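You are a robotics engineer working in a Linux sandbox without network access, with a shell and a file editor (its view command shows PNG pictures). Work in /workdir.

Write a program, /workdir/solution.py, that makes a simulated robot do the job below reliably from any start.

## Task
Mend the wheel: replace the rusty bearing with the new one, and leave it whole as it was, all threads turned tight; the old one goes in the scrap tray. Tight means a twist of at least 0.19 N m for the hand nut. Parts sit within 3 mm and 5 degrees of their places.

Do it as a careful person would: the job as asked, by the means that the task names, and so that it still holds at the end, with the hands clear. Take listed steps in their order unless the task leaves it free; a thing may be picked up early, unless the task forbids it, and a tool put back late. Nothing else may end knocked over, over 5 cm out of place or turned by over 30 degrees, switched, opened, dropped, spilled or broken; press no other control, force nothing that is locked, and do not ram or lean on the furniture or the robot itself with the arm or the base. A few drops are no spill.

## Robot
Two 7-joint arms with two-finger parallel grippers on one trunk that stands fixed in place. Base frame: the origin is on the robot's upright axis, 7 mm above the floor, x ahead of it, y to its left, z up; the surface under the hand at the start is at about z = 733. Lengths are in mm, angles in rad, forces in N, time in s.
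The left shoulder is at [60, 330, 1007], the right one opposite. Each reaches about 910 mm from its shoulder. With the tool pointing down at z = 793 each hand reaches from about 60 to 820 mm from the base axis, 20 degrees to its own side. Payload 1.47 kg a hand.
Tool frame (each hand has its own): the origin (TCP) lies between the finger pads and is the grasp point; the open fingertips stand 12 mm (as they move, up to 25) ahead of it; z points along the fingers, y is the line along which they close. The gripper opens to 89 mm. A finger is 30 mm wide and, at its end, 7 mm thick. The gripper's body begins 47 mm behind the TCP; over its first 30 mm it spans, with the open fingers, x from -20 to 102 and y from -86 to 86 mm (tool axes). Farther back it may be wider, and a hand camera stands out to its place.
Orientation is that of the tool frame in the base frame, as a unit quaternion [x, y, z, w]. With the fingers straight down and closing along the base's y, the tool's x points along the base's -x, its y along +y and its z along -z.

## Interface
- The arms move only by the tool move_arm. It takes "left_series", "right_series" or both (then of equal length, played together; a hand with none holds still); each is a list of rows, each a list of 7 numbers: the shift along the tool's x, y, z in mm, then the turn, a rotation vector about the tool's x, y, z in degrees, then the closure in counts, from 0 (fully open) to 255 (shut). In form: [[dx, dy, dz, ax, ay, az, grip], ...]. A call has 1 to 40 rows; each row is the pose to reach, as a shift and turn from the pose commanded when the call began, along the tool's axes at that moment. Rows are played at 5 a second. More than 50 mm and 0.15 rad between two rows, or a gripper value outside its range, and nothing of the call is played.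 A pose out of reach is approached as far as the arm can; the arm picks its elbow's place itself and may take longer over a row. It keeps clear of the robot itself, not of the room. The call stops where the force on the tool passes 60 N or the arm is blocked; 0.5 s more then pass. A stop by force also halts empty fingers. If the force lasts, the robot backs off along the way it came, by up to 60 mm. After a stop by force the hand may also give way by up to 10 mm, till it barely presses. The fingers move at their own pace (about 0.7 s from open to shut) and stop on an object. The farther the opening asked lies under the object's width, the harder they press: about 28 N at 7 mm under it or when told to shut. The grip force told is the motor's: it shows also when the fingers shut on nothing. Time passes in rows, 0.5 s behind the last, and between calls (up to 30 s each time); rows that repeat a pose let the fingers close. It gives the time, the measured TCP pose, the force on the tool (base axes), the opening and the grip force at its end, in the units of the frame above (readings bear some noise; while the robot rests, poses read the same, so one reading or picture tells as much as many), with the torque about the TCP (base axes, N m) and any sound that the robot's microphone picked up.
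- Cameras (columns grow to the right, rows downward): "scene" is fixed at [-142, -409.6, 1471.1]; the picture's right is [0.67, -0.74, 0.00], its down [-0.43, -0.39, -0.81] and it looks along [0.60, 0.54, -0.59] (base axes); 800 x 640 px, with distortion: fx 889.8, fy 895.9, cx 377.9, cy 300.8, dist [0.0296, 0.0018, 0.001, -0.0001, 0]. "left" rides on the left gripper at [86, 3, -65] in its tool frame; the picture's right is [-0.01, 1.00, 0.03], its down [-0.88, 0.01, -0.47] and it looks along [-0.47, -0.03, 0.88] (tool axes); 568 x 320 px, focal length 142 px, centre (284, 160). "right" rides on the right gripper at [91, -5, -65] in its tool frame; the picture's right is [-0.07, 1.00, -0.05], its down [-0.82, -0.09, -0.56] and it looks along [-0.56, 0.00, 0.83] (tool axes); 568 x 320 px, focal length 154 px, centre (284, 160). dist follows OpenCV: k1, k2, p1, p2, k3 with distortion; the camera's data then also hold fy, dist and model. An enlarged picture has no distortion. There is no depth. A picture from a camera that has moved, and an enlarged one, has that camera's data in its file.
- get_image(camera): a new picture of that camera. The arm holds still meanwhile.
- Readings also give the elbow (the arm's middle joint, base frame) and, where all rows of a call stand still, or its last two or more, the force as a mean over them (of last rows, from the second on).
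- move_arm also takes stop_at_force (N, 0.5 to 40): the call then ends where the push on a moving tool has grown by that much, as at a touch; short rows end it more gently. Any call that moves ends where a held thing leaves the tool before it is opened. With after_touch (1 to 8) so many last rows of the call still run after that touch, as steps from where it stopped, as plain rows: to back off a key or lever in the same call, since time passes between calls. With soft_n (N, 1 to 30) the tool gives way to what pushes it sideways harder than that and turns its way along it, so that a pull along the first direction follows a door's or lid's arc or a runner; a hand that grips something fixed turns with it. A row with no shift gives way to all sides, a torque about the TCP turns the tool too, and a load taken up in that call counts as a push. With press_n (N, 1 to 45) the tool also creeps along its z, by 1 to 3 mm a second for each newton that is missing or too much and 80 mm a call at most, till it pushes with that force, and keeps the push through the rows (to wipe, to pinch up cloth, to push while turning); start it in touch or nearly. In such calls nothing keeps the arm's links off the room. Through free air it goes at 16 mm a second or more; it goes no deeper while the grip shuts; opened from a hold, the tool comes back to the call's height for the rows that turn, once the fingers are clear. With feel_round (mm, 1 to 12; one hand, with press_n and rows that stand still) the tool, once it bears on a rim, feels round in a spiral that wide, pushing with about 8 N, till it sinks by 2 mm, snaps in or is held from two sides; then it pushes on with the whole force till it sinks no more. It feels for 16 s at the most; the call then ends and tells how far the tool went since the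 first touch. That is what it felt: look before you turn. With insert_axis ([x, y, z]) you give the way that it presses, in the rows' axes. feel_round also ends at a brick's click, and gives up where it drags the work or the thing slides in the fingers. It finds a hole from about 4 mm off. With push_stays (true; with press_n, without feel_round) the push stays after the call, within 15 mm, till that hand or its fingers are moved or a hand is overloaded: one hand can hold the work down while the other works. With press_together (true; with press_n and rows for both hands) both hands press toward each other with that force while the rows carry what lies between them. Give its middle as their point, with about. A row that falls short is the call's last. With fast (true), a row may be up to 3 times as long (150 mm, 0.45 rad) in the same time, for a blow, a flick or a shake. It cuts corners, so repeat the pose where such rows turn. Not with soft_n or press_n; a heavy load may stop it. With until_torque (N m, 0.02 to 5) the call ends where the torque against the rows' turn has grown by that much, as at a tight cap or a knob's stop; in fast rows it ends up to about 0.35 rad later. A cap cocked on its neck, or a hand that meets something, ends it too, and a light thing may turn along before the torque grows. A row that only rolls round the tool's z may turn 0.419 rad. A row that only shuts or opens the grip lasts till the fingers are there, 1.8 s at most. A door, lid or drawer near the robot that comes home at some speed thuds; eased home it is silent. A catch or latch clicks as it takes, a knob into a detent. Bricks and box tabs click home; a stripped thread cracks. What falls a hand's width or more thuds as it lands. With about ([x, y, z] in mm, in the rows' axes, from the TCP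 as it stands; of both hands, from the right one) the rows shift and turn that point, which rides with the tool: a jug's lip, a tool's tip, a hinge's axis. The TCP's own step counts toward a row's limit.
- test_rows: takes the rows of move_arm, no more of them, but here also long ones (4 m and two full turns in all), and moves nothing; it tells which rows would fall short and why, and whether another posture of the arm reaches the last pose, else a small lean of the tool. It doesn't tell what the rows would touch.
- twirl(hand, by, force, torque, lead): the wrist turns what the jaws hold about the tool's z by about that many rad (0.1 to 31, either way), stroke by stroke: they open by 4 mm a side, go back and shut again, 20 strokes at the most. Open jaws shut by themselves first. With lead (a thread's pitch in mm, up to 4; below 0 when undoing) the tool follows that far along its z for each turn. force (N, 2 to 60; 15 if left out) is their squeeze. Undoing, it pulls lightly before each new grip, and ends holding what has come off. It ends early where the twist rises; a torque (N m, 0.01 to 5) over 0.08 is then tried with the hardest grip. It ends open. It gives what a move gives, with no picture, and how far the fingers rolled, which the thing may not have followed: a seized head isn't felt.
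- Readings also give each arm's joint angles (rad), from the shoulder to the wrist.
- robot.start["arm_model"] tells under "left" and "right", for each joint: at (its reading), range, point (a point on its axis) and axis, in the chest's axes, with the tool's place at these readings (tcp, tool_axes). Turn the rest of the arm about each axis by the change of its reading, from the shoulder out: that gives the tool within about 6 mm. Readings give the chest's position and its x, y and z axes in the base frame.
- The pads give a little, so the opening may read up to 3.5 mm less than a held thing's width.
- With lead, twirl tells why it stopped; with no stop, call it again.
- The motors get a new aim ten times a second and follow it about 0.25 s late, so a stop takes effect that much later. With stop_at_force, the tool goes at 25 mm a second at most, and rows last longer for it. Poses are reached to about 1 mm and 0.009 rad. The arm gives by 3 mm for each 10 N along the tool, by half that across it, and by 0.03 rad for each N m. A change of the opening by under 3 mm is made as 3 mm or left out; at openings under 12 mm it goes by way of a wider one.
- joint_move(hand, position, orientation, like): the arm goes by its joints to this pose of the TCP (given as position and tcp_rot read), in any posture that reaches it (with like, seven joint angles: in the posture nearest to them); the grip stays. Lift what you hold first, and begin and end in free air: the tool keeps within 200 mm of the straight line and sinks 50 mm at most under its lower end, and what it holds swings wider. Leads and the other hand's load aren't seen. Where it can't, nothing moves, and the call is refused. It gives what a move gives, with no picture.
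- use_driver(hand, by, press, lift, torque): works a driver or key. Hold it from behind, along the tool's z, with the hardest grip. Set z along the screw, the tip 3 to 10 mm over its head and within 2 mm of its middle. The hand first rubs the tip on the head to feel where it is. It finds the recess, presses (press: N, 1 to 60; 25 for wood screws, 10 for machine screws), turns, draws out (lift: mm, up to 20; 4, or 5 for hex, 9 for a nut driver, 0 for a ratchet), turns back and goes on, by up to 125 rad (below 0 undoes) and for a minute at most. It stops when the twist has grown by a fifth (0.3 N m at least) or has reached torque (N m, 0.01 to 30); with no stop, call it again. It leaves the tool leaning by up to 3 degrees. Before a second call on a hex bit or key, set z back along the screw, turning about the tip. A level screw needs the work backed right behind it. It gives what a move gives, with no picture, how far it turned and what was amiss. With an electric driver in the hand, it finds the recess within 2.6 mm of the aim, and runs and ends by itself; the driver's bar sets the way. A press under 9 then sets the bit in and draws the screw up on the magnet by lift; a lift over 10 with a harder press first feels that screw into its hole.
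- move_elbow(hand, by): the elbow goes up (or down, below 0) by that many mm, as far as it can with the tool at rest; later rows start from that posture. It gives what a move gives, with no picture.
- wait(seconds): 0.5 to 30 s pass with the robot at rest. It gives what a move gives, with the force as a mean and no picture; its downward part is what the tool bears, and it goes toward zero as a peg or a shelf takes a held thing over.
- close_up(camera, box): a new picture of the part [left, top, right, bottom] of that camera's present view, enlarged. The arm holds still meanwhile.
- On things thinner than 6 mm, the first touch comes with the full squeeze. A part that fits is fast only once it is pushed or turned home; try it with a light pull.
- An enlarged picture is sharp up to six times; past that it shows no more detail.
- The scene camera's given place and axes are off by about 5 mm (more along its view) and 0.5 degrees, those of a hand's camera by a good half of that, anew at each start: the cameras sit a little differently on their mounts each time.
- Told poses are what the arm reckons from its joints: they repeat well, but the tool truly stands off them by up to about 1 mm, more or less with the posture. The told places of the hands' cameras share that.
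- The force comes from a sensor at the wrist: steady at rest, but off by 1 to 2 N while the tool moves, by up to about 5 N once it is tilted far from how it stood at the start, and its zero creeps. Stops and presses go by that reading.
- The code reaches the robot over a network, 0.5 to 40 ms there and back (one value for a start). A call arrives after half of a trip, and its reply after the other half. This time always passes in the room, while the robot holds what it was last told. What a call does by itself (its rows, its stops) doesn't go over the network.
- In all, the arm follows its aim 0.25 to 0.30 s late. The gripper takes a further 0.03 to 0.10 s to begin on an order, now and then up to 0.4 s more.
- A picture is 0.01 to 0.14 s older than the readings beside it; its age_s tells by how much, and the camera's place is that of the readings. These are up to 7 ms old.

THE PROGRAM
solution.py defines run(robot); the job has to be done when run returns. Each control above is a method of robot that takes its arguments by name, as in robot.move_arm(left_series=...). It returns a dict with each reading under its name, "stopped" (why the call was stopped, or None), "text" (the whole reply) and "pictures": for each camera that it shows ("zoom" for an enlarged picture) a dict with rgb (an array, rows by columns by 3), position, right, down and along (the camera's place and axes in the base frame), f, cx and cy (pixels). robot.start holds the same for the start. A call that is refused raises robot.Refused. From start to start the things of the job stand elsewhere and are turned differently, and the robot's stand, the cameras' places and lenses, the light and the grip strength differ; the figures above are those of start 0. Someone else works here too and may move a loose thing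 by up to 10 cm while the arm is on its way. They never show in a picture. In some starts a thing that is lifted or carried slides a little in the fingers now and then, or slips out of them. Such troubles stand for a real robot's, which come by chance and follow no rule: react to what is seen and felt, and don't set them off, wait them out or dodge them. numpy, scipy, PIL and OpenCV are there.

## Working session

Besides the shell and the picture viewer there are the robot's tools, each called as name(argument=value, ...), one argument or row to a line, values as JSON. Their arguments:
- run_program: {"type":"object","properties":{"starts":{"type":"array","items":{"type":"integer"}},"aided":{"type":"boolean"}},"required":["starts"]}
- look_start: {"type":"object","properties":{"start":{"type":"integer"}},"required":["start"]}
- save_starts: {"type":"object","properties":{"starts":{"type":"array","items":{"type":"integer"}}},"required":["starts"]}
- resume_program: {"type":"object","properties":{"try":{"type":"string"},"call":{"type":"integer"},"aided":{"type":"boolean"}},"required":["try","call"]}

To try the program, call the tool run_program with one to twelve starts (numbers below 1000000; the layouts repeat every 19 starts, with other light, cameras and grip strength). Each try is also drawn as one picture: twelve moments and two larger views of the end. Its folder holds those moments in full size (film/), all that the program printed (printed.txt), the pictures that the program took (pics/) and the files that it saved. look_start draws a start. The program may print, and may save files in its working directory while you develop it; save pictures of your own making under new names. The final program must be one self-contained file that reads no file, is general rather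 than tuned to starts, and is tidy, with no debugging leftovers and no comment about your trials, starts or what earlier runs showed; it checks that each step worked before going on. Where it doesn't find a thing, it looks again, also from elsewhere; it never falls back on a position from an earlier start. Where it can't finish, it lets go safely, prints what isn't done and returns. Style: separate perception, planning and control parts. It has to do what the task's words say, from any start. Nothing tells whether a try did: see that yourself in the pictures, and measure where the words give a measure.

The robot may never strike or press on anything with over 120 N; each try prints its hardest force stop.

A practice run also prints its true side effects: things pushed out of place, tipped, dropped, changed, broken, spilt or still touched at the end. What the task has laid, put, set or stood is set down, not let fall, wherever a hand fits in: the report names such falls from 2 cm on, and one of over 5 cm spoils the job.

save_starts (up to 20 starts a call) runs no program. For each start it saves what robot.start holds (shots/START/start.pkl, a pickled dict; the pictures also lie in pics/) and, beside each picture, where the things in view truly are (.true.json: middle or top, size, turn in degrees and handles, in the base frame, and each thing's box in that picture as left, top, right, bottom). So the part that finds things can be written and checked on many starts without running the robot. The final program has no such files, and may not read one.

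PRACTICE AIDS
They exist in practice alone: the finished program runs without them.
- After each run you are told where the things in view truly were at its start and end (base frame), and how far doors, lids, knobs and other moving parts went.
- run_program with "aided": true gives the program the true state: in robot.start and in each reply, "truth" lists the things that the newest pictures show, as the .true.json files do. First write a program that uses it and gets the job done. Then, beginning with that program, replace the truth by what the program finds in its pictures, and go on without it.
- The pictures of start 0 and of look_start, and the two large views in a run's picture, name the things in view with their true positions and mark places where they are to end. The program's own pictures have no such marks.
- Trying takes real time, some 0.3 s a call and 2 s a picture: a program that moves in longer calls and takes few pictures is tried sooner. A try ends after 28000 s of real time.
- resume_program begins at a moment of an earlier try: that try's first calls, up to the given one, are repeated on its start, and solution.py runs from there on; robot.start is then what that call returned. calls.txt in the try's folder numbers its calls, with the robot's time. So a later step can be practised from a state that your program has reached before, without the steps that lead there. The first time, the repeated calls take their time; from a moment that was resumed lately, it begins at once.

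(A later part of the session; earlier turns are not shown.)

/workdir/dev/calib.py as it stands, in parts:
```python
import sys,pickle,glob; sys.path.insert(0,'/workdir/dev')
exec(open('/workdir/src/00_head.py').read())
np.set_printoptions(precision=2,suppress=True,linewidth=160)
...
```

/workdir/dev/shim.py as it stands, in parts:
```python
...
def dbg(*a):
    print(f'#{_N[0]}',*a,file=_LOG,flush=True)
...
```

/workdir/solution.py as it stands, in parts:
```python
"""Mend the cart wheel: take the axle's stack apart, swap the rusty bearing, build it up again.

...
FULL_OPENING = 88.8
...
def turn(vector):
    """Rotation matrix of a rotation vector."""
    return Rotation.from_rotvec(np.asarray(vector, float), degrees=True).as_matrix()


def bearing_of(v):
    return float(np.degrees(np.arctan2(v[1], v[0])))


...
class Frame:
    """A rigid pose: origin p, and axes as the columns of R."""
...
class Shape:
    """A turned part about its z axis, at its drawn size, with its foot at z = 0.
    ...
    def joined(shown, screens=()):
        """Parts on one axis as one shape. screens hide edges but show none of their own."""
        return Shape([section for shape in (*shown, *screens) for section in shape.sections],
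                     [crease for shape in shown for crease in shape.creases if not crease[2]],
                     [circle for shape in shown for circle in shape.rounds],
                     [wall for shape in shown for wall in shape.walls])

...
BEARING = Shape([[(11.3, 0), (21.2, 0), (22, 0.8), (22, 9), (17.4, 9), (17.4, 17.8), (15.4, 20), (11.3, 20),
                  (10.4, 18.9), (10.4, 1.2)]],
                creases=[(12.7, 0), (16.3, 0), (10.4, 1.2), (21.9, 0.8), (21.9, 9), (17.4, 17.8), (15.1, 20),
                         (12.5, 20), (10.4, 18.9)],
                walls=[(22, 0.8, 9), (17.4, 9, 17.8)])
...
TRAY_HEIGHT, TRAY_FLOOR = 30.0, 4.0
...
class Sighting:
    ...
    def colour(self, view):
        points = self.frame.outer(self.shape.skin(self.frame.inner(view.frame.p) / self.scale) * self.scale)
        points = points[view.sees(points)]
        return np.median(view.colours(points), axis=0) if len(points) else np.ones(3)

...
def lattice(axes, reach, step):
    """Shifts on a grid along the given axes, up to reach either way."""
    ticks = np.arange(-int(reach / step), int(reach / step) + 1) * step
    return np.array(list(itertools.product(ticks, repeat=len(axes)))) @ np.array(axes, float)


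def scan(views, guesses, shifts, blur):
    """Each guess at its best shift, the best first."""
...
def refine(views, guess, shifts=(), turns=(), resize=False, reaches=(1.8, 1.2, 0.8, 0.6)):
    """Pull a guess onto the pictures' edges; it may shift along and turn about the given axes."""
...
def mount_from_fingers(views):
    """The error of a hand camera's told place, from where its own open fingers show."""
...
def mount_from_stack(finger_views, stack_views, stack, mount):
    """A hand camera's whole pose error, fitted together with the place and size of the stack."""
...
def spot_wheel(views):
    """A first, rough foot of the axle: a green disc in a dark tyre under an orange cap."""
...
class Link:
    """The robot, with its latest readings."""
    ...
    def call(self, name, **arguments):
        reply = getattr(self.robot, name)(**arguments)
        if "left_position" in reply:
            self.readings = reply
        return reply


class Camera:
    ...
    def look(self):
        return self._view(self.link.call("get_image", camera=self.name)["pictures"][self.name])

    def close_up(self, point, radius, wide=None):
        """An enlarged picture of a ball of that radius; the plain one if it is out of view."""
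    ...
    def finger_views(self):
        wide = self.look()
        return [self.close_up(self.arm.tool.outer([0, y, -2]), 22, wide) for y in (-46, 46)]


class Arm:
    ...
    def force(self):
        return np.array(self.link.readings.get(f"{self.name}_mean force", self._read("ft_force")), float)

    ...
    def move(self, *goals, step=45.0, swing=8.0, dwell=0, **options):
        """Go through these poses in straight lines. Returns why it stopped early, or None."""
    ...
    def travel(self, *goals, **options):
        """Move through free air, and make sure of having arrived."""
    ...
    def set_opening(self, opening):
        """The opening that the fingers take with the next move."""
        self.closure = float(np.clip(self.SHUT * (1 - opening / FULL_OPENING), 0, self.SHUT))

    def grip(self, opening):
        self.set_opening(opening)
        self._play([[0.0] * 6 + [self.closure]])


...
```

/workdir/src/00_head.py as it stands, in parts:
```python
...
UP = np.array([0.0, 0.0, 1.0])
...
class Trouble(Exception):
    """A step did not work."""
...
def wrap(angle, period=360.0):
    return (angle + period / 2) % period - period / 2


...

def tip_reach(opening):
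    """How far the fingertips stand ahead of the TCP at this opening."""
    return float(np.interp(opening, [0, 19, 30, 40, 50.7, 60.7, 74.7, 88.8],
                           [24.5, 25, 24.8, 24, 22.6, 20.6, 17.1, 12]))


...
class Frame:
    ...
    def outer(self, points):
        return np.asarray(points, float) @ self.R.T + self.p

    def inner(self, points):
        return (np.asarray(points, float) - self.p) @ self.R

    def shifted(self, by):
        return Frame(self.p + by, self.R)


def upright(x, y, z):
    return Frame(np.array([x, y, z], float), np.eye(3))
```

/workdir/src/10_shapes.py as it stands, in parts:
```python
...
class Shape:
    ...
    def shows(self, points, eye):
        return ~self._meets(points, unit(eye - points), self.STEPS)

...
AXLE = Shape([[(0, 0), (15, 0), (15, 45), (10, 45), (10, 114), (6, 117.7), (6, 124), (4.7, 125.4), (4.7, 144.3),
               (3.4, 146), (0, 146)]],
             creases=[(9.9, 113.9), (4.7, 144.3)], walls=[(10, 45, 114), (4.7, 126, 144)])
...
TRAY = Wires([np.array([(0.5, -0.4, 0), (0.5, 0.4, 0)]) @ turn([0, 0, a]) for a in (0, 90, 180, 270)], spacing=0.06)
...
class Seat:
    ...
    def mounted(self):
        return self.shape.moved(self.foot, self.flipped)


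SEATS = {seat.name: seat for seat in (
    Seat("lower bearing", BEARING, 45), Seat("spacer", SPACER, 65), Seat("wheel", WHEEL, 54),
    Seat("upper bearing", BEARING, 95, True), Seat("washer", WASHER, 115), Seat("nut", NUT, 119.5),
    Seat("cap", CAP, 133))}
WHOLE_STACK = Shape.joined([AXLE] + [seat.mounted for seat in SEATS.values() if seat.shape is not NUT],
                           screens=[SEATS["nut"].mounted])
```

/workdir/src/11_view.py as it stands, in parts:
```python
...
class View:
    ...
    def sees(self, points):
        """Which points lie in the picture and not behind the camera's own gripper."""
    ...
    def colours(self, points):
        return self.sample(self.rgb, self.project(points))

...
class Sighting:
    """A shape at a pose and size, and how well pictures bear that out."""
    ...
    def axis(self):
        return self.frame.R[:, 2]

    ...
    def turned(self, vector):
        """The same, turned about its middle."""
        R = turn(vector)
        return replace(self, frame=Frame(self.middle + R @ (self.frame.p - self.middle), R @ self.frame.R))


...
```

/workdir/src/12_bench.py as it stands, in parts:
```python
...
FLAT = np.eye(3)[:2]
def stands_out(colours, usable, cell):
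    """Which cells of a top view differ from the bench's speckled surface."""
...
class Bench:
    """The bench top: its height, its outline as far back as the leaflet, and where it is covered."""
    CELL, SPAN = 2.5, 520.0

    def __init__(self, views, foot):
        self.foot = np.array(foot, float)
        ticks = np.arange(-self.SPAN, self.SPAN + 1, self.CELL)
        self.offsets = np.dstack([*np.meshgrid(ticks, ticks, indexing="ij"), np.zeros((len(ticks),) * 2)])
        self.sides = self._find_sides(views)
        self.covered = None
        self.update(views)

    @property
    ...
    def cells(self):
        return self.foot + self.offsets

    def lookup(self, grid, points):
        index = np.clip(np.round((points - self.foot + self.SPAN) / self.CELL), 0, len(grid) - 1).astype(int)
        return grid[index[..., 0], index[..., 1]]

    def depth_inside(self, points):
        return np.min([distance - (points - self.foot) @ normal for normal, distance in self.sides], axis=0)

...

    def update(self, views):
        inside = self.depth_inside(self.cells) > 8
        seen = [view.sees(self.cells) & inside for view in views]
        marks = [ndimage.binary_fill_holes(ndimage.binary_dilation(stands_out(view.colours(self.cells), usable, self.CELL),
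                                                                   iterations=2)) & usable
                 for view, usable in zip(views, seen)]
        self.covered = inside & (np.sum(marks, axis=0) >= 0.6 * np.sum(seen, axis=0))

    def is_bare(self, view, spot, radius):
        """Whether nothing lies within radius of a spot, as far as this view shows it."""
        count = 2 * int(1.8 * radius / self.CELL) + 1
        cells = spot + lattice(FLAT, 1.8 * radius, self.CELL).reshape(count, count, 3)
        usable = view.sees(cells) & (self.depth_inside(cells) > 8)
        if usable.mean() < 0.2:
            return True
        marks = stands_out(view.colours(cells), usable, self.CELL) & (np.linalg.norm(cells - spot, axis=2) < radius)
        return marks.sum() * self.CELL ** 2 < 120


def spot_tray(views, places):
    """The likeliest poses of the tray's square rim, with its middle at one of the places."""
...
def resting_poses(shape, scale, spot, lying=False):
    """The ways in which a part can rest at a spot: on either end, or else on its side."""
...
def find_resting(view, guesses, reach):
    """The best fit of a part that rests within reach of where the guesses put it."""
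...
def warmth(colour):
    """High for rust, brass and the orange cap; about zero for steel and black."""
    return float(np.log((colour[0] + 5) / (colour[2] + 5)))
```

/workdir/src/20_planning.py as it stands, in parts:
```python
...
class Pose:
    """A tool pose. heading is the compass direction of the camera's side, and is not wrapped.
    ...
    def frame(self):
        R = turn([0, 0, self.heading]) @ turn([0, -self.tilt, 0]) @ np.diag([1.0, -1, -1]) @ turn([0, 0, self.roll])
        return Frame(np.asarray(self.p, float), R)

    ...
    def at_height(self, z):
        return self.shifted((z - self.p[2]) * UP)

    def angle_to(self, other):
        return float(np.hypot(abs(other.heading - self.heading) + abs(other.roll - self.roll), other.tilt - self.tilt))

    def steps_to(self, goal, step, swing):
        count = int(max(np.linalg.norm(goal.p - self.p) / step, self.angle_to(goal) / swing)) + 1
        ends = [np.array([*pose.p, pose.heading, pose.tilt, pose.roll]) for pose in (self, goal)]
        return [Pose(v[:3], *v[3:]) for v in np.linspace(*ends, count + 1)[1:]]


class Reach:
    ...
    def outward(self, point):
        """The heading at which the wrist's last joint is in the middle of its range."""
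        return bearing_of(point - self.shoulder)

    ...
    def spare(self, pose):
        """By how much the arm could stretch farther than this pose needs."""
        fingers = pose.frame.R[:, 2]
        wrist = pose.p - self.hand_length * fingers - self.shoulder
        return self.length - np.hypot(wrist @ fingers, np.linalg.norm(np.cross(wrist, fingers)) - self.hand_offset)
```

View /workdir/pics/b.png

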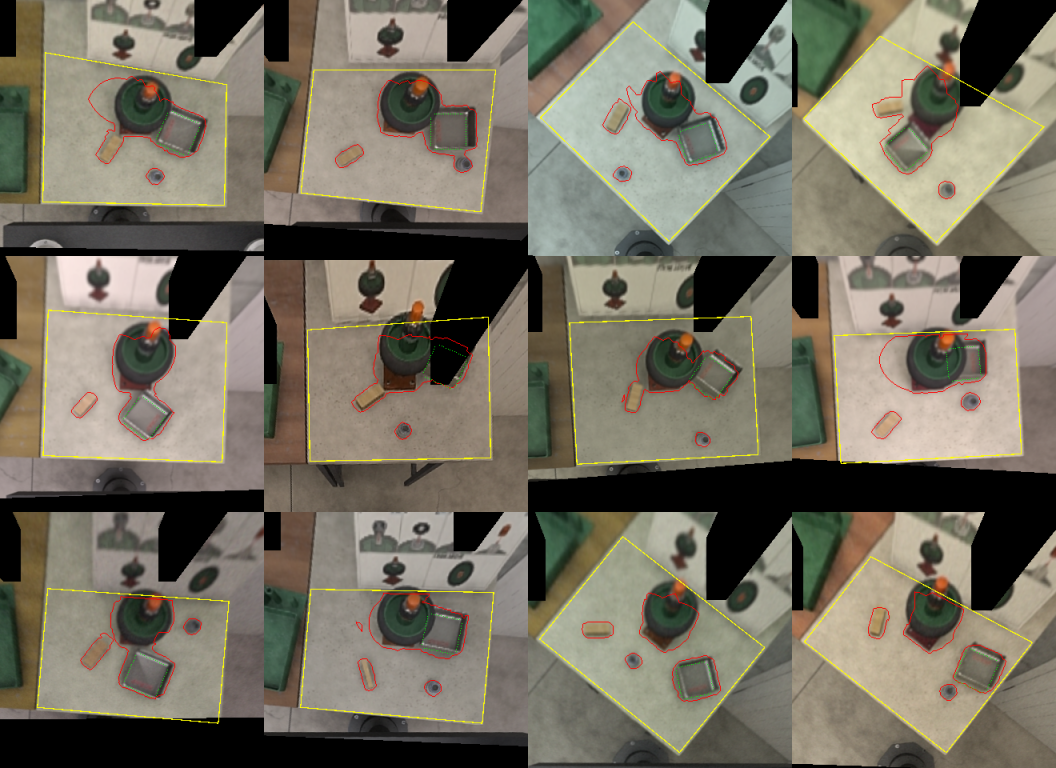

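```bash
cd /workdir && python - <<'EOF'
p='src/12_bench.py'; s=open(p).read()
a=s.index("    def update(self, views):"); b=s.index("    def is_bare(")
s=s[:a]+'''    def _behind_stack(self, view, girth):
        eye = view.frame.p - self.foot
        return np.any([np.linalg.norm((self.offsets + (eye - self.offsets) * z / eye[2])[..., :2], axis=2) < r
                       for r, z in ((girth, 65), (girth, 90), (28, 115), (15, 145))], axis=0)

    def covered(self, views, girth):
        """The cells that differ from the bare bench, or that no view shows. girth is the stack's radius."""
        inside = self.depth_inside(self.cells) > 8
        votes = np.zeros(inside.shape, int)
        for view in views:
            seen = view.sees(self.cells) & inside & ~self._behind_stack(view, girth)
            marks = ndimage.binary_dilation(stands_out(view.colours(self.cells), seen, self.CELL), iterations=2)
            votes += np.where(ndimage.binary_fill_holes(marks), 2, -3) * seen
        return inside & (votes >= 0)

'''+s[b:]
s=s.replace('''        self.covered = None
        self.update(views)
''','')
s=s.replace('''its height, its outline as far back as the leaflet, and where it is covered."""''','''its height, and its outline as far back as the leaflet."""''')
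a=s.index("    def lookup("); b=s.index("    def depth_inside(")
s=s[:a]+s[b:]
open(p,'w').write(s)
EOF
cat > src/21_site.py <<'EOF'
@dataclass(frozen=True)
class Hold:
    """How a part sits in the fingers.

    foot is the middle of its underside in the tool's frame, tilt the tool's tilt at which it stands upright.
    """
    foot: np.ndarray
    tilt: float
    width: float

    @staticmethod
    def by_tips(width, tips, tilt=0.0):
        """The hold that has the fingers' lowest point at this height over the part's underside."""
        lowest = np.array([-15.0 * np.sign(tilt), 0, tip_reach(width)])
        return Hold(lowest - tips * Pose(UP, 0, tilt).frame.R[2], tilt, width)

    def pose(self, spot, heading):
        return Pose(spot - Pose(spot, heading, self.tilt).frame.R @ self.foot, heading, self.tilt)


SLANT = 40.0
# Width and fingertip height of the grip for each seat. The lower bearing is taken aslant,
# so that the axle's tip passes in front of the palm.
GRIPS = {"cap": (26, 2.5, 0), "nut": (37, 1.5, 0), "washer": (51.5, -1.5, 0), "upper bearing": (43.7, 12.7, 0),
         "wheel": (49.6, 33, 0), "spacer": (28, 15.5, 0), "lower bearing": (43.7, -2, SLANT), "handover": (34.8, 11, 0)}


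def gripper_points(opening):
    """Points on the outside of the gripper, in its own frame."""
    half, tip = opening / 2, tip_reach(opening)
    rings = [((-15, 0, 15), (half, half + 7), (tip, tip - 12)), ((-15, 15), (half + 13,), (tip - 25, tip - 40)),
             ((-14, 14), (half + 25,), (tip - 48,)), ((-20, 20), (0, 40, 62 + 0.27 * opening), (-47, -77)),
             ((70, 110), (0, 22), (-50,)), ((-70,), (0, 30), (-100,))]
    return np.array([(x, side * y, z) for ring in rings for x, y, z in itertools.product(*ring) for side in (-1, 1)])


@dataclass(eq=False)
class Part:
    """A part of the wheel, and where it was last seen or put."""
    name: str
    seen: Sighting

    @property
    def radius(self):
        return self.seen.shape.radius * self.seen.scale

    @property
    def height(self):
        return self.seen.shape.height * self.seen.scale

    @property
    def foot(self):
        return self.seen.middle - self.height / 2 * UP

    @property
    def flipped(self):
        return self.seen.axis[2] < 0


class Site:
    """All that stands on the bench, as upright posts (x, y, top, radius), and the room between them."""
    LEAFLET_LEAN = np.radians(15)

    def __init__(self, bench, stack):
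        self.bench, self.stack = bench, stack
        self.mounted = {name: Part(name, self.seated(seat)) for name, seat in SEATS.items()}
        self.loose = []
        self.tray = None
        self.clutter = np.zeros((0, 3))

    @property
    def scale(self):
        return self.stack.scale

    @property
    def girth(self):
        return max([20.0] + [part.radius for part in self.mounted.values()])

    def on_axle(self, height):
        return self.stack.frame.p + height * self.scale * UP

    def seated(self, seat):
        sighting = Sighting(seat.shape, upright(*self.on_axle(seat.foot)), self.scale)
        return sighting.turned([180 * seat.flipped, 0, 0])

    def hold_for(self, use, on_bench):
        width, tips, tilt = GRIPS[use]
        return Hold.by_tips(width * self.scale, (max(tips, 0.4) if on_bench else tips) * self.scale, tilt)

    def depth_in_tray(self, points):
        return self.tray.scale / 2 - np.abs(self.tray.frame.inner(points)[..., :2]).max(axis=-1)

    def keep_clutter(self, points):
        """Note those of these covered places that no known thing accounts for."""
        unknown = flat_distance(points, self.stack.frame.p) > 55
        if self.tray:
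            unknown &= self.depth_in_tray(points) < -14
        for part in self.loose:
            unknown &= flat_distance(points, part.foot) > part.radius + 16
        self.clutter = points[unknown]

    def posts(self, but=None, with_stack=True):
        posts = [(*point[:2], self.bench.z + 34, 0) for point in self.clutter]
        posts += [(*(part.foot + part.height * UP), part.radius) for part in self.loose if part is not but]
        if self.tray:
            rim = TRAY.points * [1.25, 1.25, 0]
            posts += [(*point, 3) for point in self.tray.frame.outer(np.clip(rim, -0.5, 0.5) * self.tray.scale)]
        if with_stack:
            posts += [(*self.on_axle(AXLE.height), 10), (*self.on_axle(16), 70)]
            posts += [(*self.on_axle(SEATS[name].foot + SEATS[name].shape.height), part.radius)
                      for name, part in self.mounted.items()]
        return np.array(posts, float)

    def clearance(self, points, posts):
        """The least gap between any of these points and the posts or the leaflet."""
        beside = flat_distance(points[:, None], posts[:, :3]) - posts[:, 3]
        normal, distance = self.bench.sides[-1]
        offsets = points - self.bench.foot
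        to_leaflet = (distance - offsets @ normal) * np.cos(self.LEAFLET_LEAN) + offsets[:, 2] * np.sin(self.LEAFLET_LEAN)
        return min(np.maximum(beside, points[:, 2:] - posts[:, 2]).min(), to_leaflet.min())

    def best_pose(self, reach, hold, spot, headings=None, but=None):
        """The pose for a hold at a spot that leaves the most room, and a merit that is negative if it won't do."""
        posts = self.posts(but, with_stack=flat_distance(spot, self.stack.frame.p) > 10)
        middle, span = reach.outward(spot), 70 if abs(hold.tilt) > 20 else 130
        headings = middle + (np.arange(-span, span + 1, 10) if headings is None else wrap(np.array(headings) - middle))
        shell = gripper_points(hold.width + 14)

        def merit(pose):
            way_down = np.vstack([pose.frame.outer(shell) + rise * UP for rise in (0, 30)])
            room = min(self.clearance(way_down, posts), 3 * reach.spare(pose.shifted(60 * UP)), 18)
            return room - abs(pose.heading - middle) / span * 2

        best = max((hold.pose(spot, heading) for heading in headings), key=merit)
        return best, merit(best)

    def free_spot(self, radius, reaches, reserved=()):
        """A roomy place on the bench that all these arms reach. reserved are (spot, radius) to be kept free."""
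        spots = self.bench.cells[::4, ::4].reshape(-1, 3)
        spots = spots[self.bench.depth_inside(spots) > 55]
        spots = spots[[min(reach.spare(Pose(spot + 160 * UP, 0)) for reach in reaches) > 15 for spot in spots]]
        posts = np.vstack([self.posts()] + [(*spot, size) for spot, size in reserved])
        room = (flat_distance(spots[:, None], posts[:, :3]) - posts[:, 3]).min(axis=1) - radius
        if not len(spots) or room.max() < 3:
            raise Trouble("there is no free place on the bench")
        merit = np.minimum(room, 38) + 0.15 * np.minimum(self.bench.depth_inside(spots) - radius, 60)
        return spots[np.argmax(merit - 0.04 * flat_distance(spots, self.stack.frame.p))]

    def route(self, start, goal, shell):
        """Poses that lead up from start, level over all things and down to goal, for a tool with these outer points."""
        if flat_distance(start.p, goal.p) < 8 and start.angle_to(goal) < 8:
            return [goal]
        posts = self.posts()
        height = max(min(start.p[2], goal.p[2]), self.bench.z + 90)
        for pose in start.steps_to(goal, 15, 10):
            while True:
                points = pose.at_height(height).frame.outer(shell)
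                if self.clearance(points, posts) > 10 and points[:, 2].min() > self.bench.z + 62:
                    break
                height += 4
                if height > self.bench.z + 400:
                    raise Trouble("there is no clear way")
        return [start.at_height(max(height, start.p[2])), goal.at_height(max(height, goal.p[2])), goal]


EOF
python - <<'EOF'
p='/workdir/src/00_head.py'; s=open(p).read()
s=s.replace('''def tip_reach(''','''def flat_distance(a, b):
    return np.hypot(a[..., 0] - b[..., 0], a[..., 1] - b[..., 1])


def tip_reach(''')
open(p,'w').write(s)
EOF
sed -n 1,40p runs/007_start5/calls.txt | cut -c1-200 | head -8; python - <<'EOF'
import pickle
r=pickle.load(open('/workdir/runs/008_start5/v_cap0.pkl','rb'))[1]; print(r.keys())
s=pickle.load(open('/workdir/shots/0/start.pkl','rb')); print(s.keys()); print(s['arm_model']['left']['range'])
EOF
```

```text
1 2.7 s move_arm
2 4.1 s move_arm
3 9.0 s move_arm
4 10.0 s wait
5 11.3 s move_arm
6 15.6 s move_arm
7 16.6 s wait
8 17.9 s move_arm
dict_keys(['stopped', 'text', '5.92 times; it has an f, cx and cy of its own', 'truth'])
dict_keys(['stopped', 'text', 't', 'left_position', 'left_tcp_rot', 'left_ft_force', 'left_moment', 'left_opening', 'left_finger_force', 'left_joint angles', 'left_elbow', 'right_position', 'right_tcp_rot', 'right_ft_force', 'right_moment', 'right_opening', 'right_finger_force', 'right_joint angles', 'right_elbow', 'chest position', 'chest axes', 'pictures', 'arm_model'])
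[[-3.05433, 3.05433], [-2.02458, 2.05949], [-3.05433, 3.05433], [-0.05236, 3.15905], [-3.05433, 3.05433], [-1.65806, 3.10669], [-3.05433, 3.05433]]
```

```bash
cd /workdir && cat >> src/12_bench.py <<'EOF'
def find_on_axle(view, stack, name, below):
    """The fit of the topmost part on the axle; its frame stands as far over the stack's as the part over its seat."""
    shape = Shape.joined([SEATS[name].mounted], screens=[AXLE] + [SEATS[other].mounted for other in below])
    guesses = [replace(stack, shape=shape).turned(a * UP) for a in (np.arange(0, 45, 5.0) if name == "nut" else [0])]
    guess = scan([view], guesses, np.arange(-2, 14, 0.5)[:, None] * UP, 0.7)[0]
    return refine([view], guess, [UP], [UP] * (name == "nut"), reaches=(1.2, 0.8, 0.6))


def find_in_hand(view, guess):
    """The fit of a held part, which may have slid or swung between the pads."""
    x, y, z = view.hand[0].R.T
    guess = scan([view], [guess.turned(a * y) for a in (0, -5, 5, -10, 10)], lattice([x, z], 9, 1.0), 0.7)[0]
    return refine([view], guess, [x, y, z], [y])


EOF
cat > src/31_hand.py <<'EOF'
class Hand(Arm):
    """An arm's dealings with a part: taking, setting down, pressing home and screwing."""
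    PLAY = 14.0
    PITCH = 1.75
    STROKE = 270.0
    TIGHT = 0.4

    def __init__(self, link, name):
        super().__init__(link, name)
        self.part = self.hold = None

    @property
    def shell(self):
        """Outer points of the gripper and of what it holds, in the tool's frame."""
        points = [gripper_points(self.opening), [(0, 0, tip_reach(self.opening))]]
        if self.part:
            disc = lattice(FLAT, 1, 0.5)
            disc /= np.maximum(np.linalg.norm(disc, axis=1, keepdims=True), 1)
            points.append(self.hold.foot + self.part.radius * disc @ Pose(UP, 0, self.hold.tilt).frame.R)
        return np.vstack(points)

    def touch_down(self, pose, force=3.0, beyond=4.0):
        """Go down to a pose and a little farther, till the hand bears. Returns how far over the pose that is."""
        if not self.move(pose.shifted(-beyond * UP), stop_at_force=force):
            raise Trouble("there is nothing to bear on")
        return float(self.tool.p[2] - pose.p[2])

    def close_on(self, width):
        self.grip(0)
        if abs(self.opening - width) > 3.6:
            raise Trouble(f"the fingers shut to {self.opening:.0f} mm, not {width:.0f}")

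    def check_hold(self):
        if self.part and abs(self.opening - self.hold.width) > 3.6:
            raise Trouble(f"the {self.part.name} has left the fingers")

    def take(self, part, hold, pose, from_bench=False):
        """Put the fingers round a part and shut them. from_bench has them feel for the bench first."""
        self.set_opening(hold.width + self.PLAY)
        above = part.foot[2] + part.height + 6 - pose.frame.outer(gripper_points(hold.width))[:, 2].min()
        self.travel(pose.shifted(above * UP), step=20)
        if from_bench:
            sweep = (tip_reach(hold.width) - tip_reach(hold.width + self.PLAY)) * np.cos(np.radians(hold.tilt))
            rise = self.touch_down(pose, beyond=6) + sweep + 0.4
            if rise > 2.5:
                raise Trouble(f"a finger met something beside the {part.name}")
            self.move(pose.shifted(rise * UP))
        elif self.move(pose, stop_at_force=5):
            raise Trouble(f"a finger met something beside the {part.name}")
        self.close_on(hold.width)
        self.part, self.hold = part, Hold(self.tool.inner(part.foot) * [1, 0, 1], hold.tilt, self.opening)

    def lift(self, by, step=10.0):
        self.travel(self.pose.shifted(by * UP), step=step)
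        self.check_hold()

    def let_go(self, lift):
        self.grip(self.opening + self.PLAY)
        self.part = self.hold = None
        self.lift(lift, step=15)

    def _along_thread(self, pose, angle):
        return replace(pose, heading=pose.heading + angle).shifted(self.PITCH * angle / 360 * UP)

    def _regrip(self, pose):
        """Let go of the nut, swing the fingers round it to this pose and take it again."""
        self.grip(self.hold.width + self.PLAY)
        self.travel(pose, swing=23)
        self.close_on(self.hold.width)

    def _is_on_thread(self):
        """A light pull on the held nut tells whether its thread has hold."""
        pose, slack = self.pose, self.force[2]
        self.move(pose.shifted(2.5 * UP), dwell=2)
        pull = slack - self.force[2]
        self.move(pose)
        return pull > 2.0

    def unscrew(self):
        """Turn the held nut off its thread, stroke by stroke."""
        start = self.pose
        for _ in range(16):
            end = self._along_thread(start, self.STROKE)
            self.travel(end, swing=20)
            if not self._is_on_thread():
                return
            start = replace(end, heading=start.heading)
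            self._regrip(start)
        raise Trouble("the nut does not come off")

    def screw_on(self, home):
        """Turn the held nut, which bears on its thread, down to the pose home and tighten it."""
        start = replace(home, heading=self.pose.heading).at_height(self.pose.p[2] - 1.0)
        for _ in range(20):
            near = start.p[2] - home.p[2] < 2.0
            end = self._along_thread(start, -self.STROKE)
            self.move(start)
            if self.move(end, swing=5 if near else 20, until_torque=0.15):
                self.link.call("wait", seconds=1)
                return
            self.move(end.shifted(1.0 * UP))
            dbg("thread", self._is_on_thread())
            start = replace(end, heading=start.heading)
            self._regrip(start.shifted(1.0 * UP))
        raise Trouble("the nut does not come tight")


EOF
cat > src/40_job.py <<'EOF'
# ======================================================================================
# The job
# ======================================================================================

class Job:
    SURE = 0.45

    def __init__(self, robot):
        self.link = Link(robot)
        self.hands = [Hand(self.link, name) for name in ("left", "right")]
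        self.scene = Camera(self.link, "scene")
        self.site = self.worker = None
        self.new = self.rusty = None
        self.wanted = {}
        self.scrapped = False

    # ---- getting about ----

    def rest(self, hand):
        spot = np.array([300.0, hand.side * 480, self.site.bench.z + 310])
        if np.linalg.norm(hand.pose.p - spot) > 10:
            hand.travel(*self.site.route(hand.pose, Pose(spot, hand.reach.outward(spot)), hand.shell))

    def go(self, hand, goal):
        """Bring a hand to a pose, with the other one out of the way."""
        self.rest(self.other(hand))
        hand.travel(*self.site.route(hand.pose, goal, hand.shell), step=30 if hand.part else 45)
        hand.check_hold()

    def other(self, hand):
        return self.hands[hand is self.hands[0]]

    def reaches(self, hand, spot):
        return hand.reach.spare(Pose(spot + 120 * UP, 0)) > 8

    def nearest_hand(self, spot):
        return max(self.hands, key=lambda hand: hand.reach.spare(Pose(spot + 120 * UP, 0)))

    # ---- looking ----

    def look_out(self, foot):
        """Put both hands where their cameras overlook the bench."""
        for hand in sorted(self.hands, key=lambda hand: abs(hand.pose.p[1])):
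            spot = foot + [-130, hand.side * 200, 300]
            hand.set_opening(FULL_OPENING)
            hand.travel(hand.pose.at_height(max(hand.pose.p[2], foot[2] + 195)), Pose(spot, hand.reach.outward(spot), 40))

    def survey(self):
        cameras = [hand.camera for hand in self.hands]
        first = [camera.look() for camera in (*cameras, self.scene)]
        foot = spot_wheel(first)
        self.look_out(foot)
        for camera, view in zip(cameras, first):
            camera.mount = mount_from_fingers(camera.finger_views())
            view.frame = view.told @ camera.mount
        views = [camera.look() for camera in cameras] + first
        close = [camera.close_up(foot + 90 * UP, 100, view) for camera, view in zip(cameras, views)]
        guesses = [Sighting(WHOLE_STACK, upright(*foot), scale) for scale in (0.9, 0.95, 1.0)]
        stack = scan(close, guesses, lattice(np.eye(3), 30, 3), 1.6)[0]
        stack = refine(close, stack, np.eye(3), resize=True, reaches=(4, 2.5, 1.5, 1.2))
        dbg("far", stack.frame.p, stack.scale, stack.score)
        if stack.score < self.SURE:
            raise Trouble("the wheel is not to be seen")
        site = Site(Bench(views, stack.frame.p), stack)
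        covered = site.bench.covered(views, site.girth)
        likely = (ndimage.uniform_filter(covered * 1.0, 44) > 0.25) & (flat_distance(site.bench.cells, foot) > 90)
        site.tray = spot_tray(views, site.bench.cells[::2, ::2][likely[::2, ::2]] + TRAY_HEIGHT * UP)[0]
        site.keep_clutter(site.bench.cells[::2, ::2][covered[::2, ::2]])
        dbg("tray", site.tray.frame.p, site.tray.scale, site.tray.score, [(round(bearing_of(n)), d) for n, d in site.bench.sides])
        self.site = site
        self.new = Part("new bearing", Sighting(BEARING, stack.frame, stack.scale))
        self.pick_out(self.new)
        self.worker = self.nearest_hand(foot)

    def pick_out(self, part):
        """Find a part among the things that nothing accounts for, from the lookout."""
        site, best = self.site, None
        wides = [hand.camera.look() for hand in self.hands]
        points = site.clutter
        while len(points):
            crowd = (flat_distance(points[:, None], points) < 22).sum(axis=1)
            if crowd.max() < 12:
                break
            spot = points[crowd.argmax()]
            points = points[flat_distance(points, spot) > 38]
            for hand, wide in zip(self.hands, wides):
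                if wide.sees(spot):
                    view = hand.camera.close_up(spot, 60, wide)
                    found = find_resting(view, resting_poses(part.seen.shape, site.scale, spot), 34)
                    dbg("  cand", spot, hand.name, found.middle, found.axis[2], round(found.score, 2))
                    if best is None or found.score > best.score:
                        best = found
        if best is None or best.score < 0.3:
            raise Trouble(f"the {part.name} is not to be seen")
        part.seen = best
        if part not in site.loose:
            site.loose.append(part)
        site.keep_clutter(site.clutter)

    def gauge(self):
        """Feel the bench's height, then fit the stack and the working camera to each other from three sides."""
        site, hand = self.site, self.worker
        spot = site.free_spot(40, [hand.reach])
        pose = site.best_pose(hand.reach, Hold.by_tips(40, 0), spot)[0]
        hand.set_opening(40)
        self.go(hand, pose.shifted(45 * UP))
        rise = hand.touch_down(pose, beyond=10)
        hand.lift(45)
        dbg("bench", site.bench.z, rise)
        if rise > 9:
            raise Trouble("the bench is not where it shows")
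        hand.set_opening(FULL_OPENING)
        views = []
        for swing in (-120, 120, 0):
            spot = site.on_axle(0) + 185 * UP
            self.go(hand, Pose(spot, hand.reach.outward(spot) + swing))
            views.append(hand.camera.close_up(site.on_axle(100), 70))
        stack = refine(views, site.stack, np.eye(3), resize=True, reaches=(3, 1.8))
        dbg("near", stack.frame.p, stack.scale, stack.score)
        stack = replace(stack, frame=upright(*stack.frame.p[:2], site.bench.z + rise))
        before = hand.camera.mount
        hand.camera.mount, site.stack = mount_from_stack(hand.camera.finger_views(), views, stack, hand.camera.mount)
        dbg("stack", site.stack.frame.p, site.stack.scale, site.stack.score, before.p, hand.camera.mount.p, Rotation.from_matrix(hand.camera.mount.R).as_rotvec(degrees=True))
        site.bench.foot[2] += rise
        site.tray = replace(site.tray, frame=site.tray.frame.shifted(rise * UP))
        for name, part in site.mounted.items():
            part.seen = site.seated(SEATS[name])
        self.wanted = dict(site.mounted)

    def look_at_seat(self, name):
        """See the topmost part on the axle from above. Returns its fit and the view."""
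        site, hand = self.site, self.worker
        spot = site.on_axle(0) + 185 * UP
        hand.set_opening(FULL_OPENING)
        self.go(hand, Pose(spot, hand.reach.outward(spot)))
        part = site.seated(SEATS[name])
        view = hand.camera.close_up(part.middle, part.shape.radius + 14)
        found = find_on_axle(view, site.stack, name, [other for other in site.mounted if other != name])
        dbg("seat", name, found.frame.p[2] - site.stack.frame.p[2], round(found.score, 2), "warmth", round(warmth(found.colour(view)), 2))
        return found, view

    def look_at_loose(self, hand, part, hold):
        """Hover over a loose part and see just how it lies."""
        site = self.site
        spot = np.array([*part.foot[:2], site.bench.z])
        pose = site.best_pose(hand.reach, hold, spot, but=part)[0]
        hand.set_opening(FULL_OPENING)
        self.go(hand, pose.at_height(spot[2] + part.height + 60))
        view = hand.camera.close_up(spot + part.height / 2 * UP, part.radius + 20)
        found = find_resting(view, resting_poses(part.seen.shape, site.scale, spot), 14)
        dbg("loose", part.name, found.middle, found.middle - part.seen.middle, found.axis[2], round(found.score, 2), "warmth", round(warmth(found.colour(view)), 2))
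        if found.score < self.SURE:
            raise Trouble(f"the {part.name} is not where it was")
        part.seen = found

    def look_at_held(self, hand, flipped):
        hold, part, tool = hand.hold, hand.part, hand.tool
        level = tool.R @ Pose(UP, 0, hold.tilt).frame.R.T
        guess = Sighting(part.seen.shape, Frame(tool.outer(hold.foot), level @ turn([0, 0, 22.5])), self.site.scale)
        guess = guess.turned(180 * flipped * tool.R[:, 1])
        found = find_in_hand(hand.camera.close_up(guess.middle, part.radius + 12), guess)
        up = found.axis @ tool.R * (1 - 2 * flipped)
        dbg("held", part.name, (found.middle - guess.middle) @ tool.R, round(np.degrees(np.arctan2(up[0], -up[2])) - hold.tilt, 1), round(found.score, 2))

    # ---- moving parts ----

    def nut_headings(self, hand, nut, swing):
        """Headings near that swing of the wrist at which each pad bears on two lobes of the nut."""
        wish = hand.reach.outward(nut.frame.p) + swing
        return [wish + wrap(bearing_of(nut.frame.R[:, 0]) + 22.5 - wish, 45)]

    def pick_up(self, hand, part, use):
        hold = self.site.hold_for(use, on_bench=True)
        self.look_at_loose(hand, part, hold)
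        headings = bearing_of(part.seen.frame.R[:, 0]) + np.arange(22.5, 360, 45) if use == "nut" else None
        pose, merit = self.site.best_pose(hand.reach, hold, part.foot, headings, but=part)
        dbg("pick", part.name, pose, merit)
        hand.travel(pose.at_height(hand.pose.p[2]))
        hand.take(part, hold, pose, from_bench=GRIPS[use][1] < 2)
        self.site.loose.remove(part)
        self.look_at_held(hand, part.flipped)
        hand.lift(30)

    def set_down(self, hand, spot):
        part = hand.part
        pose, merit = self.site.best_pose(hand.reach, hand.hold, spot)
        self.go(hand, pose.shifted(45 * UP))
        dbg("set down", part.name, spot, pose.heading, merit, "bare", self.site.bench.is_bare(hand.camera.look(), spot, part.radius + 20))
        rise = hand.touch_down(pose, beyond=6)
        dbg("rise", rise)
        if rise > 8:
            raise Trouble(f"the {part.name} met something on its way down")
        part.seen = replace(part.seen, frame=part.seen.frame.shifted(spot - part.foot))
        hand.let_go(45)

    def park(self, hand, for_hands=()):
        site, part = self.site, hand.part
        reaches = [other.reach for other in (hand, *for_hands)]
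        reserved = []
        if "wheel" in site.mounted and self.rusty is None:
            radius = site.mounted["wheel"].radius
            reserved = [(site.free_spot(radius, [self.worker.reach]), radius)]
        self.set_down(hand, site.free_spot(part.radius, reaches, reserved))
        site.loose.append(part)

    def take_off(self, name):
        site, hand, part = self.site, self.worker, self.site.mounted[name]
        found, view = self.look_at_seat(name)
        if name == "lower bearing" or name == "upper bearing" and warmth(found.colour(view)) > 0.35:
            self.rusty, self.wanted[name], part.name = part, self.new, "rusty bearing"
        hold = site.hold_for(name, on_bench=False)
        heading = hand.reach.outward(part.foot)
        if name == "nut":
            heading = self.nut_headings(hand, found, -hand.STROKE / 2)[0]
            part.seen = replace(part.seen, frame=part.seen.frame.shifted(found.frame.p - site.stack.frame.p))
        pose = hold.pose(part.foot, heading)
        hand.travel(pose.at_height(hand.pose.p[2]))
        hand.take(part, hold, pose)
        self.look_at_held(hand, part.flipped)
        if name == "nut":
            hand.unscrew()
        hand.lift(site.on_axle(AXLE.height)[2] + 8 - hand.tool.outer(hand.hold.foot)[2], step=3 if name == "cap" else 8)
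        del site.mounted[name]

    def put_on(self, name):
        site, hand, seat = self.site, self.worker, SEATS[name]
        part, spot = hand.part, site.on_axle(seat.foot)
        heading = hand.reach.outward(spot) + (hand.STROKE / 2 if name == "nut" else 0)
        self.go(hand, hand.hold.pose(site.on_axle(AXLE.height) + 8 * UP, heading))
        self.look_at_held(hand, seat.flipped)
        home = hand.hold.pose(spot, heading)
        rise = hand.touch_down(home, force=6)
        dbg("put on", name, rise)
        if name == "nut":
            hand.screw_on(home)
        elif name == "cap":
            rise = hand.touch_down(home, force=40, beyond=20)
            dbg("pressed", rise)
        elif rise > 2:
            raise Trouble(f"the {part.name} does not go home")
        hand.let_go(site.bench.z + 185 - hand.pose.p[2])
        site.mounted[name], part.seen = part, site.seated(seat)
        self.look_at_seat(name)

    def scrap(self, hand):
        site = self.site
        if not self.reaches(hand, site.tray.frame.p):
            self.park(hand, self.hands)
            hand = self.other(hand)
            self.pick_up(hand, self.rusty, "upper bearing" if self.rusty.flipped else "handover")
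        self.go(hand, site.best_pose(hand.reach, hand.hold, site.tray.frame.p)[0].shifted(70 * UP))
        view = hand.camera.look()
        site.tray = refine([view], spot_tray([view], site.tray.frame.p + lattice(FLAT, 120, 4))[0], FLAT, [UP], True, (4, 2))
        dbg("tray", site.tray.frame.p, site.tray.scale, site.tray.score)
        self.set_down(hand, site.tray.frame.p - (TRAY_HEIGHT - TRAY_FLOOR) * UP)
        self.scrapped = True

    def turn_over(self, giver):
        """Pass a bearing from hand to hand, which leaves it the other way up."""
        taker, part = self.other(giver), giver.part
        place = np.array([400.0, 0, self.site.bench.z + 260])
        giver.travel(*self.site.route(giver.pose, Pose(place + [0, 60 * giver.side, 0], -90 * giver.side), giver.shell))
        giver.travel(Pose(place + [0, 25 * giver.side, 0], -90 * giver.side, 90, 45))
        hold = self.site.hold_for("upper bearing", on_bench=False)
        foot = giver.tool.outer(giver.hold.foot - [0, 0, part.height])
        pose = Pose(foot, -90 * taker.side, 90, 45)
        pose = pose.shifted(-pose.frame.R @ hold.foot)
        taker.set_opening(FULL_OPENING)
        taker.travel(pose.shifted([0, 120 * taker.side, 0]), pose.shifted([0, 30 * taker.side, 0]))
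        guess = Sighting(BEARING, giver.tool @ Frame(giver.hold.foot, turn([180, 0, 0])), self.site.scale)
        view = taker.camera.close_up(guess.middle, 35)
        found = refine([view], scan([view], [guess], lattice(np.eye(3), 5, 1), 0.7)[0], np.eye(3))
        dbg("offered", (found.middle - guess.middle) @ taker.tool.R, found.score)
        self.scene.look()
        taker.set_opening(hold.width + taker.PLAY)
        if taker.move(pose, stop_at_force=8):
            raise Trouble("the hands met")
        taker.close_on(hold.width)
        taker.part, taker.hold = part, hold
        giver.grip(giver.opening + giver.PLAY)
        giver.part = giver.hold = None
        part.seen = part.seen.turned([180, 0, 0])
        giver.travel(giver.pose.shifted([0, 100 * giver.side, 0]), step=20)
        spot = np.array([300.0, giver.side * 480, self.site.bench.z + 310])
        giver.travel(Pose(spot, giver.reach.outward(spot)))
        taker.travel(Pose(taker.pose.p, taker.reach.outward(taker.pose.p)))

    def fetch(self, name):
        """Bring the part for a seat into the working hand, the right way up."""
        part = self.wanted[name]
        hand = self.worker if part.flipped == SEATS[name].flipped else self.other(self.worker)
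        if not self.reaches(hand, part.foot):
            self.pick_up(self.other(hand), part, "handover")
            self.park(self.other(hand), self.hands)
        if hand is self.worker:
            self.pick_up(hand, part, name)
        else:
            self.pick_up(hand, part, "handover")
            self.turn_over(hand)

    def step(self):
        """Do the next thing that is to be done. Returns whether there was one."""
        if self.site is None:
            self.survey()
        elif not self.wanted:
            self.gauge()
        elif not self.scrapped:
            self.take_off(list(self.site.mounted)[-1])
            if self.worker.part is self.rusty:
                self.scrap(self.worker)
            else:
                self.park(self.worker)
        elif len(self.site.mounted) < len(SEATS):
            name = list(SEATS)[len(self.site.mounted)]
            if self.worker.part:
                self.put_on(name)
            else:
                self.fetch(name)
        else:
            self.rest(self.worker)
            return False
        return True


def run(robot):
    job = Job(robot)
    while job.step():
        pass
EOF
cat >> dev/shim.py <<'EOF'

# ---- state saving for resume ----
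import io as _io, os as _os
def _named():
    g=globals(); d={k:v for k,v in g.items() if isinstance(v,(Shape,Wires)) or (isinstance(v,type) and v.__module__==Shape.__module__)}
    return d
def _enc(o,memo):
    for k,v in _NAMED.items():
        if v is o: return ('N',k)
    if isinstance(o,Link): return ('L',)
    if type(o).__name__ in _NAMED and type(o) is _NAMED[type(o).__name__]:
        if id(o) in memo: return ('R',id(o))
        memo[id(o)]=1; return ('O',type(o).__name__,id(o),{k:_enc(v,memo) for k,v in o.__dict__.items()})
    if isinstance(o,list): return ('l',[_enc(v,memo) for v in o])
    if isinstance(o,tuple): return ('t',[_enc(v,memo) for v in o])
    if isinstance(o,dict): return ('d',{k:_enc(v,memo) for k,v in o.items()})
    return ('v',o)
def _dec(e,memo,link):
    t=e[0]
    if t=='N': return _NAMED[e[1]]
    if t=='L': return link
    if t=='R': return memo[e[1]]
    if t=='O':
        o=object.__new__(_NAMED[e[1]]); memo[e[2]]=o
        for k,v in e[3].items(): o.__dict__[k]=_dec(v,memo,link)
        return o
    if t=='l': return [_dec(v,memo,link) for v in e[1]]
    if t=='t': return tuple(_dec(v,memo,link) for v in e[1])
    if t=='d': return {k:_dec(v,memo,link) for k,v in e[1].items()}
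    return e[1]
_NAMED=_named()
_step=Job.step; _init=Job.__init__
def _s(self):
    _pk.dump(_enc(self,{}),open(f'state_{_N[0]}.pkl','wb')); dbg('STEP t=',self.link.readings['t'])
    return _step(self)
Job.step=_s
def _i(self,robot):
    if RESUME is None: return _init(self,robot)
    self.__dict__.update(_dec(_pk.loads(__import__('zlib').decompress(__import__('base64').b64decode(RESUME[1]))),{},Link(robot)).__dict__); _N[0]=RESUME[0]
    self.link.call('wait',seconds=0.5)
Job.__init__=_i
EOF
cat > build.sh <<'EOF'
#!/bin/bash
# build.sh [run call] : development build ; build.sh final : clean build
cd /workdir
if [ "$1" = final ]; then cat src/*.py | grep -v '^ *dbg(' > solution.py; python -m py_compile solution.py; exit; fi
cat src/*.py dev/shim.py > solution.py
if [ -n "$1" ]; then python -c "
import base64,zlib
print('RESUME=($2,',repr(base64.b64encode(zlib.compress(open('runs/$1/state_$2.pkl','rb').read())).decode()),')')" >> solution.py; else echo 'RESUME=None' >> solution.py; fi
[ -n "$3" ] && cat $3 >> solution.py
python -m py_compile solution.py
EOF
chmod +x build.sh && ./build.sh && python -m pyflakes solution.py 2>&1 | head
```

```text
python3.13: No module named pyflakes
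```

run_program(
  starts=[0,5],
)

```text
start 0: the program crashed; ended at 535 s after 430 calls; force stops 1, the hardest at 60 N; side effects: hub nut is still touched; hub cap is still touched; picture: runs/011_start0/film.png
truly, at the start (base frame, mm): bearing middle [311.0, -7.0, 743.0], turned 160.0 degrees; tyred wheel middle [492.0, 56.0, 812.0], turned -91.0 degrees; bearing middle [492.0, 56.0, 836.0], turned -91.0 degrees; thrust washer middle [492.0, 56.0, 848.0], turned -91.0 degrees; hand nut middle [492.0, 56.0, 857.0], turned -91.0 degrees; axle cap middle [492.0, 56.0, 874.0], turned -91.0 degrees; scrap tray top [447.0, -78.0, 737.0], turned -22.0 degrees; wood block middle [397.0, 133.0, 741.0], turned -122.0 degrees; scrap tray middle [447.0, -78.0, 749.0], turned -22.0 degrees
truly, at the end (base frame, mm): tyred wheel middle [492.0, 56.0, 812.0], turned -91.0 degrees; bearing middle [492.0, 56.0, 837.0], turned -76.0 degrees; thrust washer middle [494.0, 58.0, 849.0], turned -93.0 degrees; hand nut middle [492.0, 56.0, 857.0], turned 153.0 degrees; axle cap middle [492.0, 56.0, 874.0], turned -93.0 degrees; rusty bearing middle [446.0, -76.0, 747.0], turned -85.0 degrees; scrap tray top [447.0, -78.0, 737.0], turned -22.0 degrees; wood block middle [397.0, 133.0, 741.0], turned -122.0 degrees; scrap tray middle [447.0, -78.0, 749.0], turned -22.0 degrees; leaflet middle [713.0, -3.0, 868.0], turned -100.0 degrees
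Traceback (most recent call last):
  File "solution.py", line 1467, in run
    try: _run(robot)
         ~~~~^^^^^^^
  File "solution.py", line 1437, in run
    while job.step():
          ~~~~~~~~^^
  File "solution.py", line 1504, in _s
    return _step(self)
  File "solution.py", line 1426, in step
    self.put_on(name)
    ~~~~~~~~~~~^^^^^^
  File "solution.py", line 1347, in put_on
    rise = hand.touch_down(home, force=40, beyond=20)
  File "solution.py", line 1028, in touch_down
    raise Trouble("there is nothing to bear on")
<run_path>.Trouble: there is nothing to bear on

start 5: the program crashed; ended at 292 s after 232 calls; force stops 0; side effects: hub washer is still touched; picture: runs/011_start5/film.png
truly, at the start (base frame, mm): tyred wheel middle [564.0, 67.0, 819.0], turned -95.0 degrees; bearing middle [413.0, -165.0, 750.0], turned 129.0 degrees; thrust washer middle [564.0, 67.0, 856.0], turned -95.0 degrees; hand nut middle [564.0, 67.0, 865.0], turned -95.0 degrees; axle cap middle [564.0, 67.0, 882.0], turned -95.0 degrees; rusty bearing middle [564.0, 67.0, 844.0], turned -95.0 degrees; scrap tray top [409.0, 1.0, 744.0], turned 48.0 degrees; wood block middle [491.0, 156.0, 748.0], turned -96.0 degrees; scrap tray middle [409.0, 1.0, 754.0], turned 48.0 degrees
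truly, at the end (base frame, mm): tyred wheel middle [564.0, 67.0, 819.0], turned -95.0 degrees; bearing middle [565.0, 67.0, 844.0], turned -42.0 degrees; thrust washer middle [565.0, 67.0, 856.0], turned -96.0 degrees; hand nut middle [547.0, 228.0, 747.0], turned 116.0 degrees; axle cap middle [606.0, 188.0, 750.0], turned -3.0 degrees; rusty bearing middle [412.0, -5.0, 754.0], turned -112.0 degrees; scrap tray top [409.0, 1.0, 744.0], turned 48.0 degrees; wood block middle [491.0, 156.0, 748.0], turned -96.0 degrees; leaflet middle [775.0, 3.0, 888.0], turned -86.0 degrees; scrap tray middle [409.0, 1.0, 754.0], turned 48.0 degrees
Traceback (most recent call last):
  File "solution.py", line 1467, in run
    try: _run(robot)
         ~~~~^^^^^^^
  File "solution.py", line 1437, in run
    while job.step():
          ~~~~~~~~^^
  File "solution.py", line 1504, in _s
    return _step(self)
  File "solution.py", line 1426, in step
    self.put_on(name)
    ~~~~~~~~~~~^^^^^^
  File "solution.py", line 1342, in put_on
    rise = hand.touch_down(home, force=6)
  File "solution.py", line 1028, in touch_down
    raise Trouble("there is nothing to bear on")
<run_path>.Trouble: there is nothing to bear on
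```

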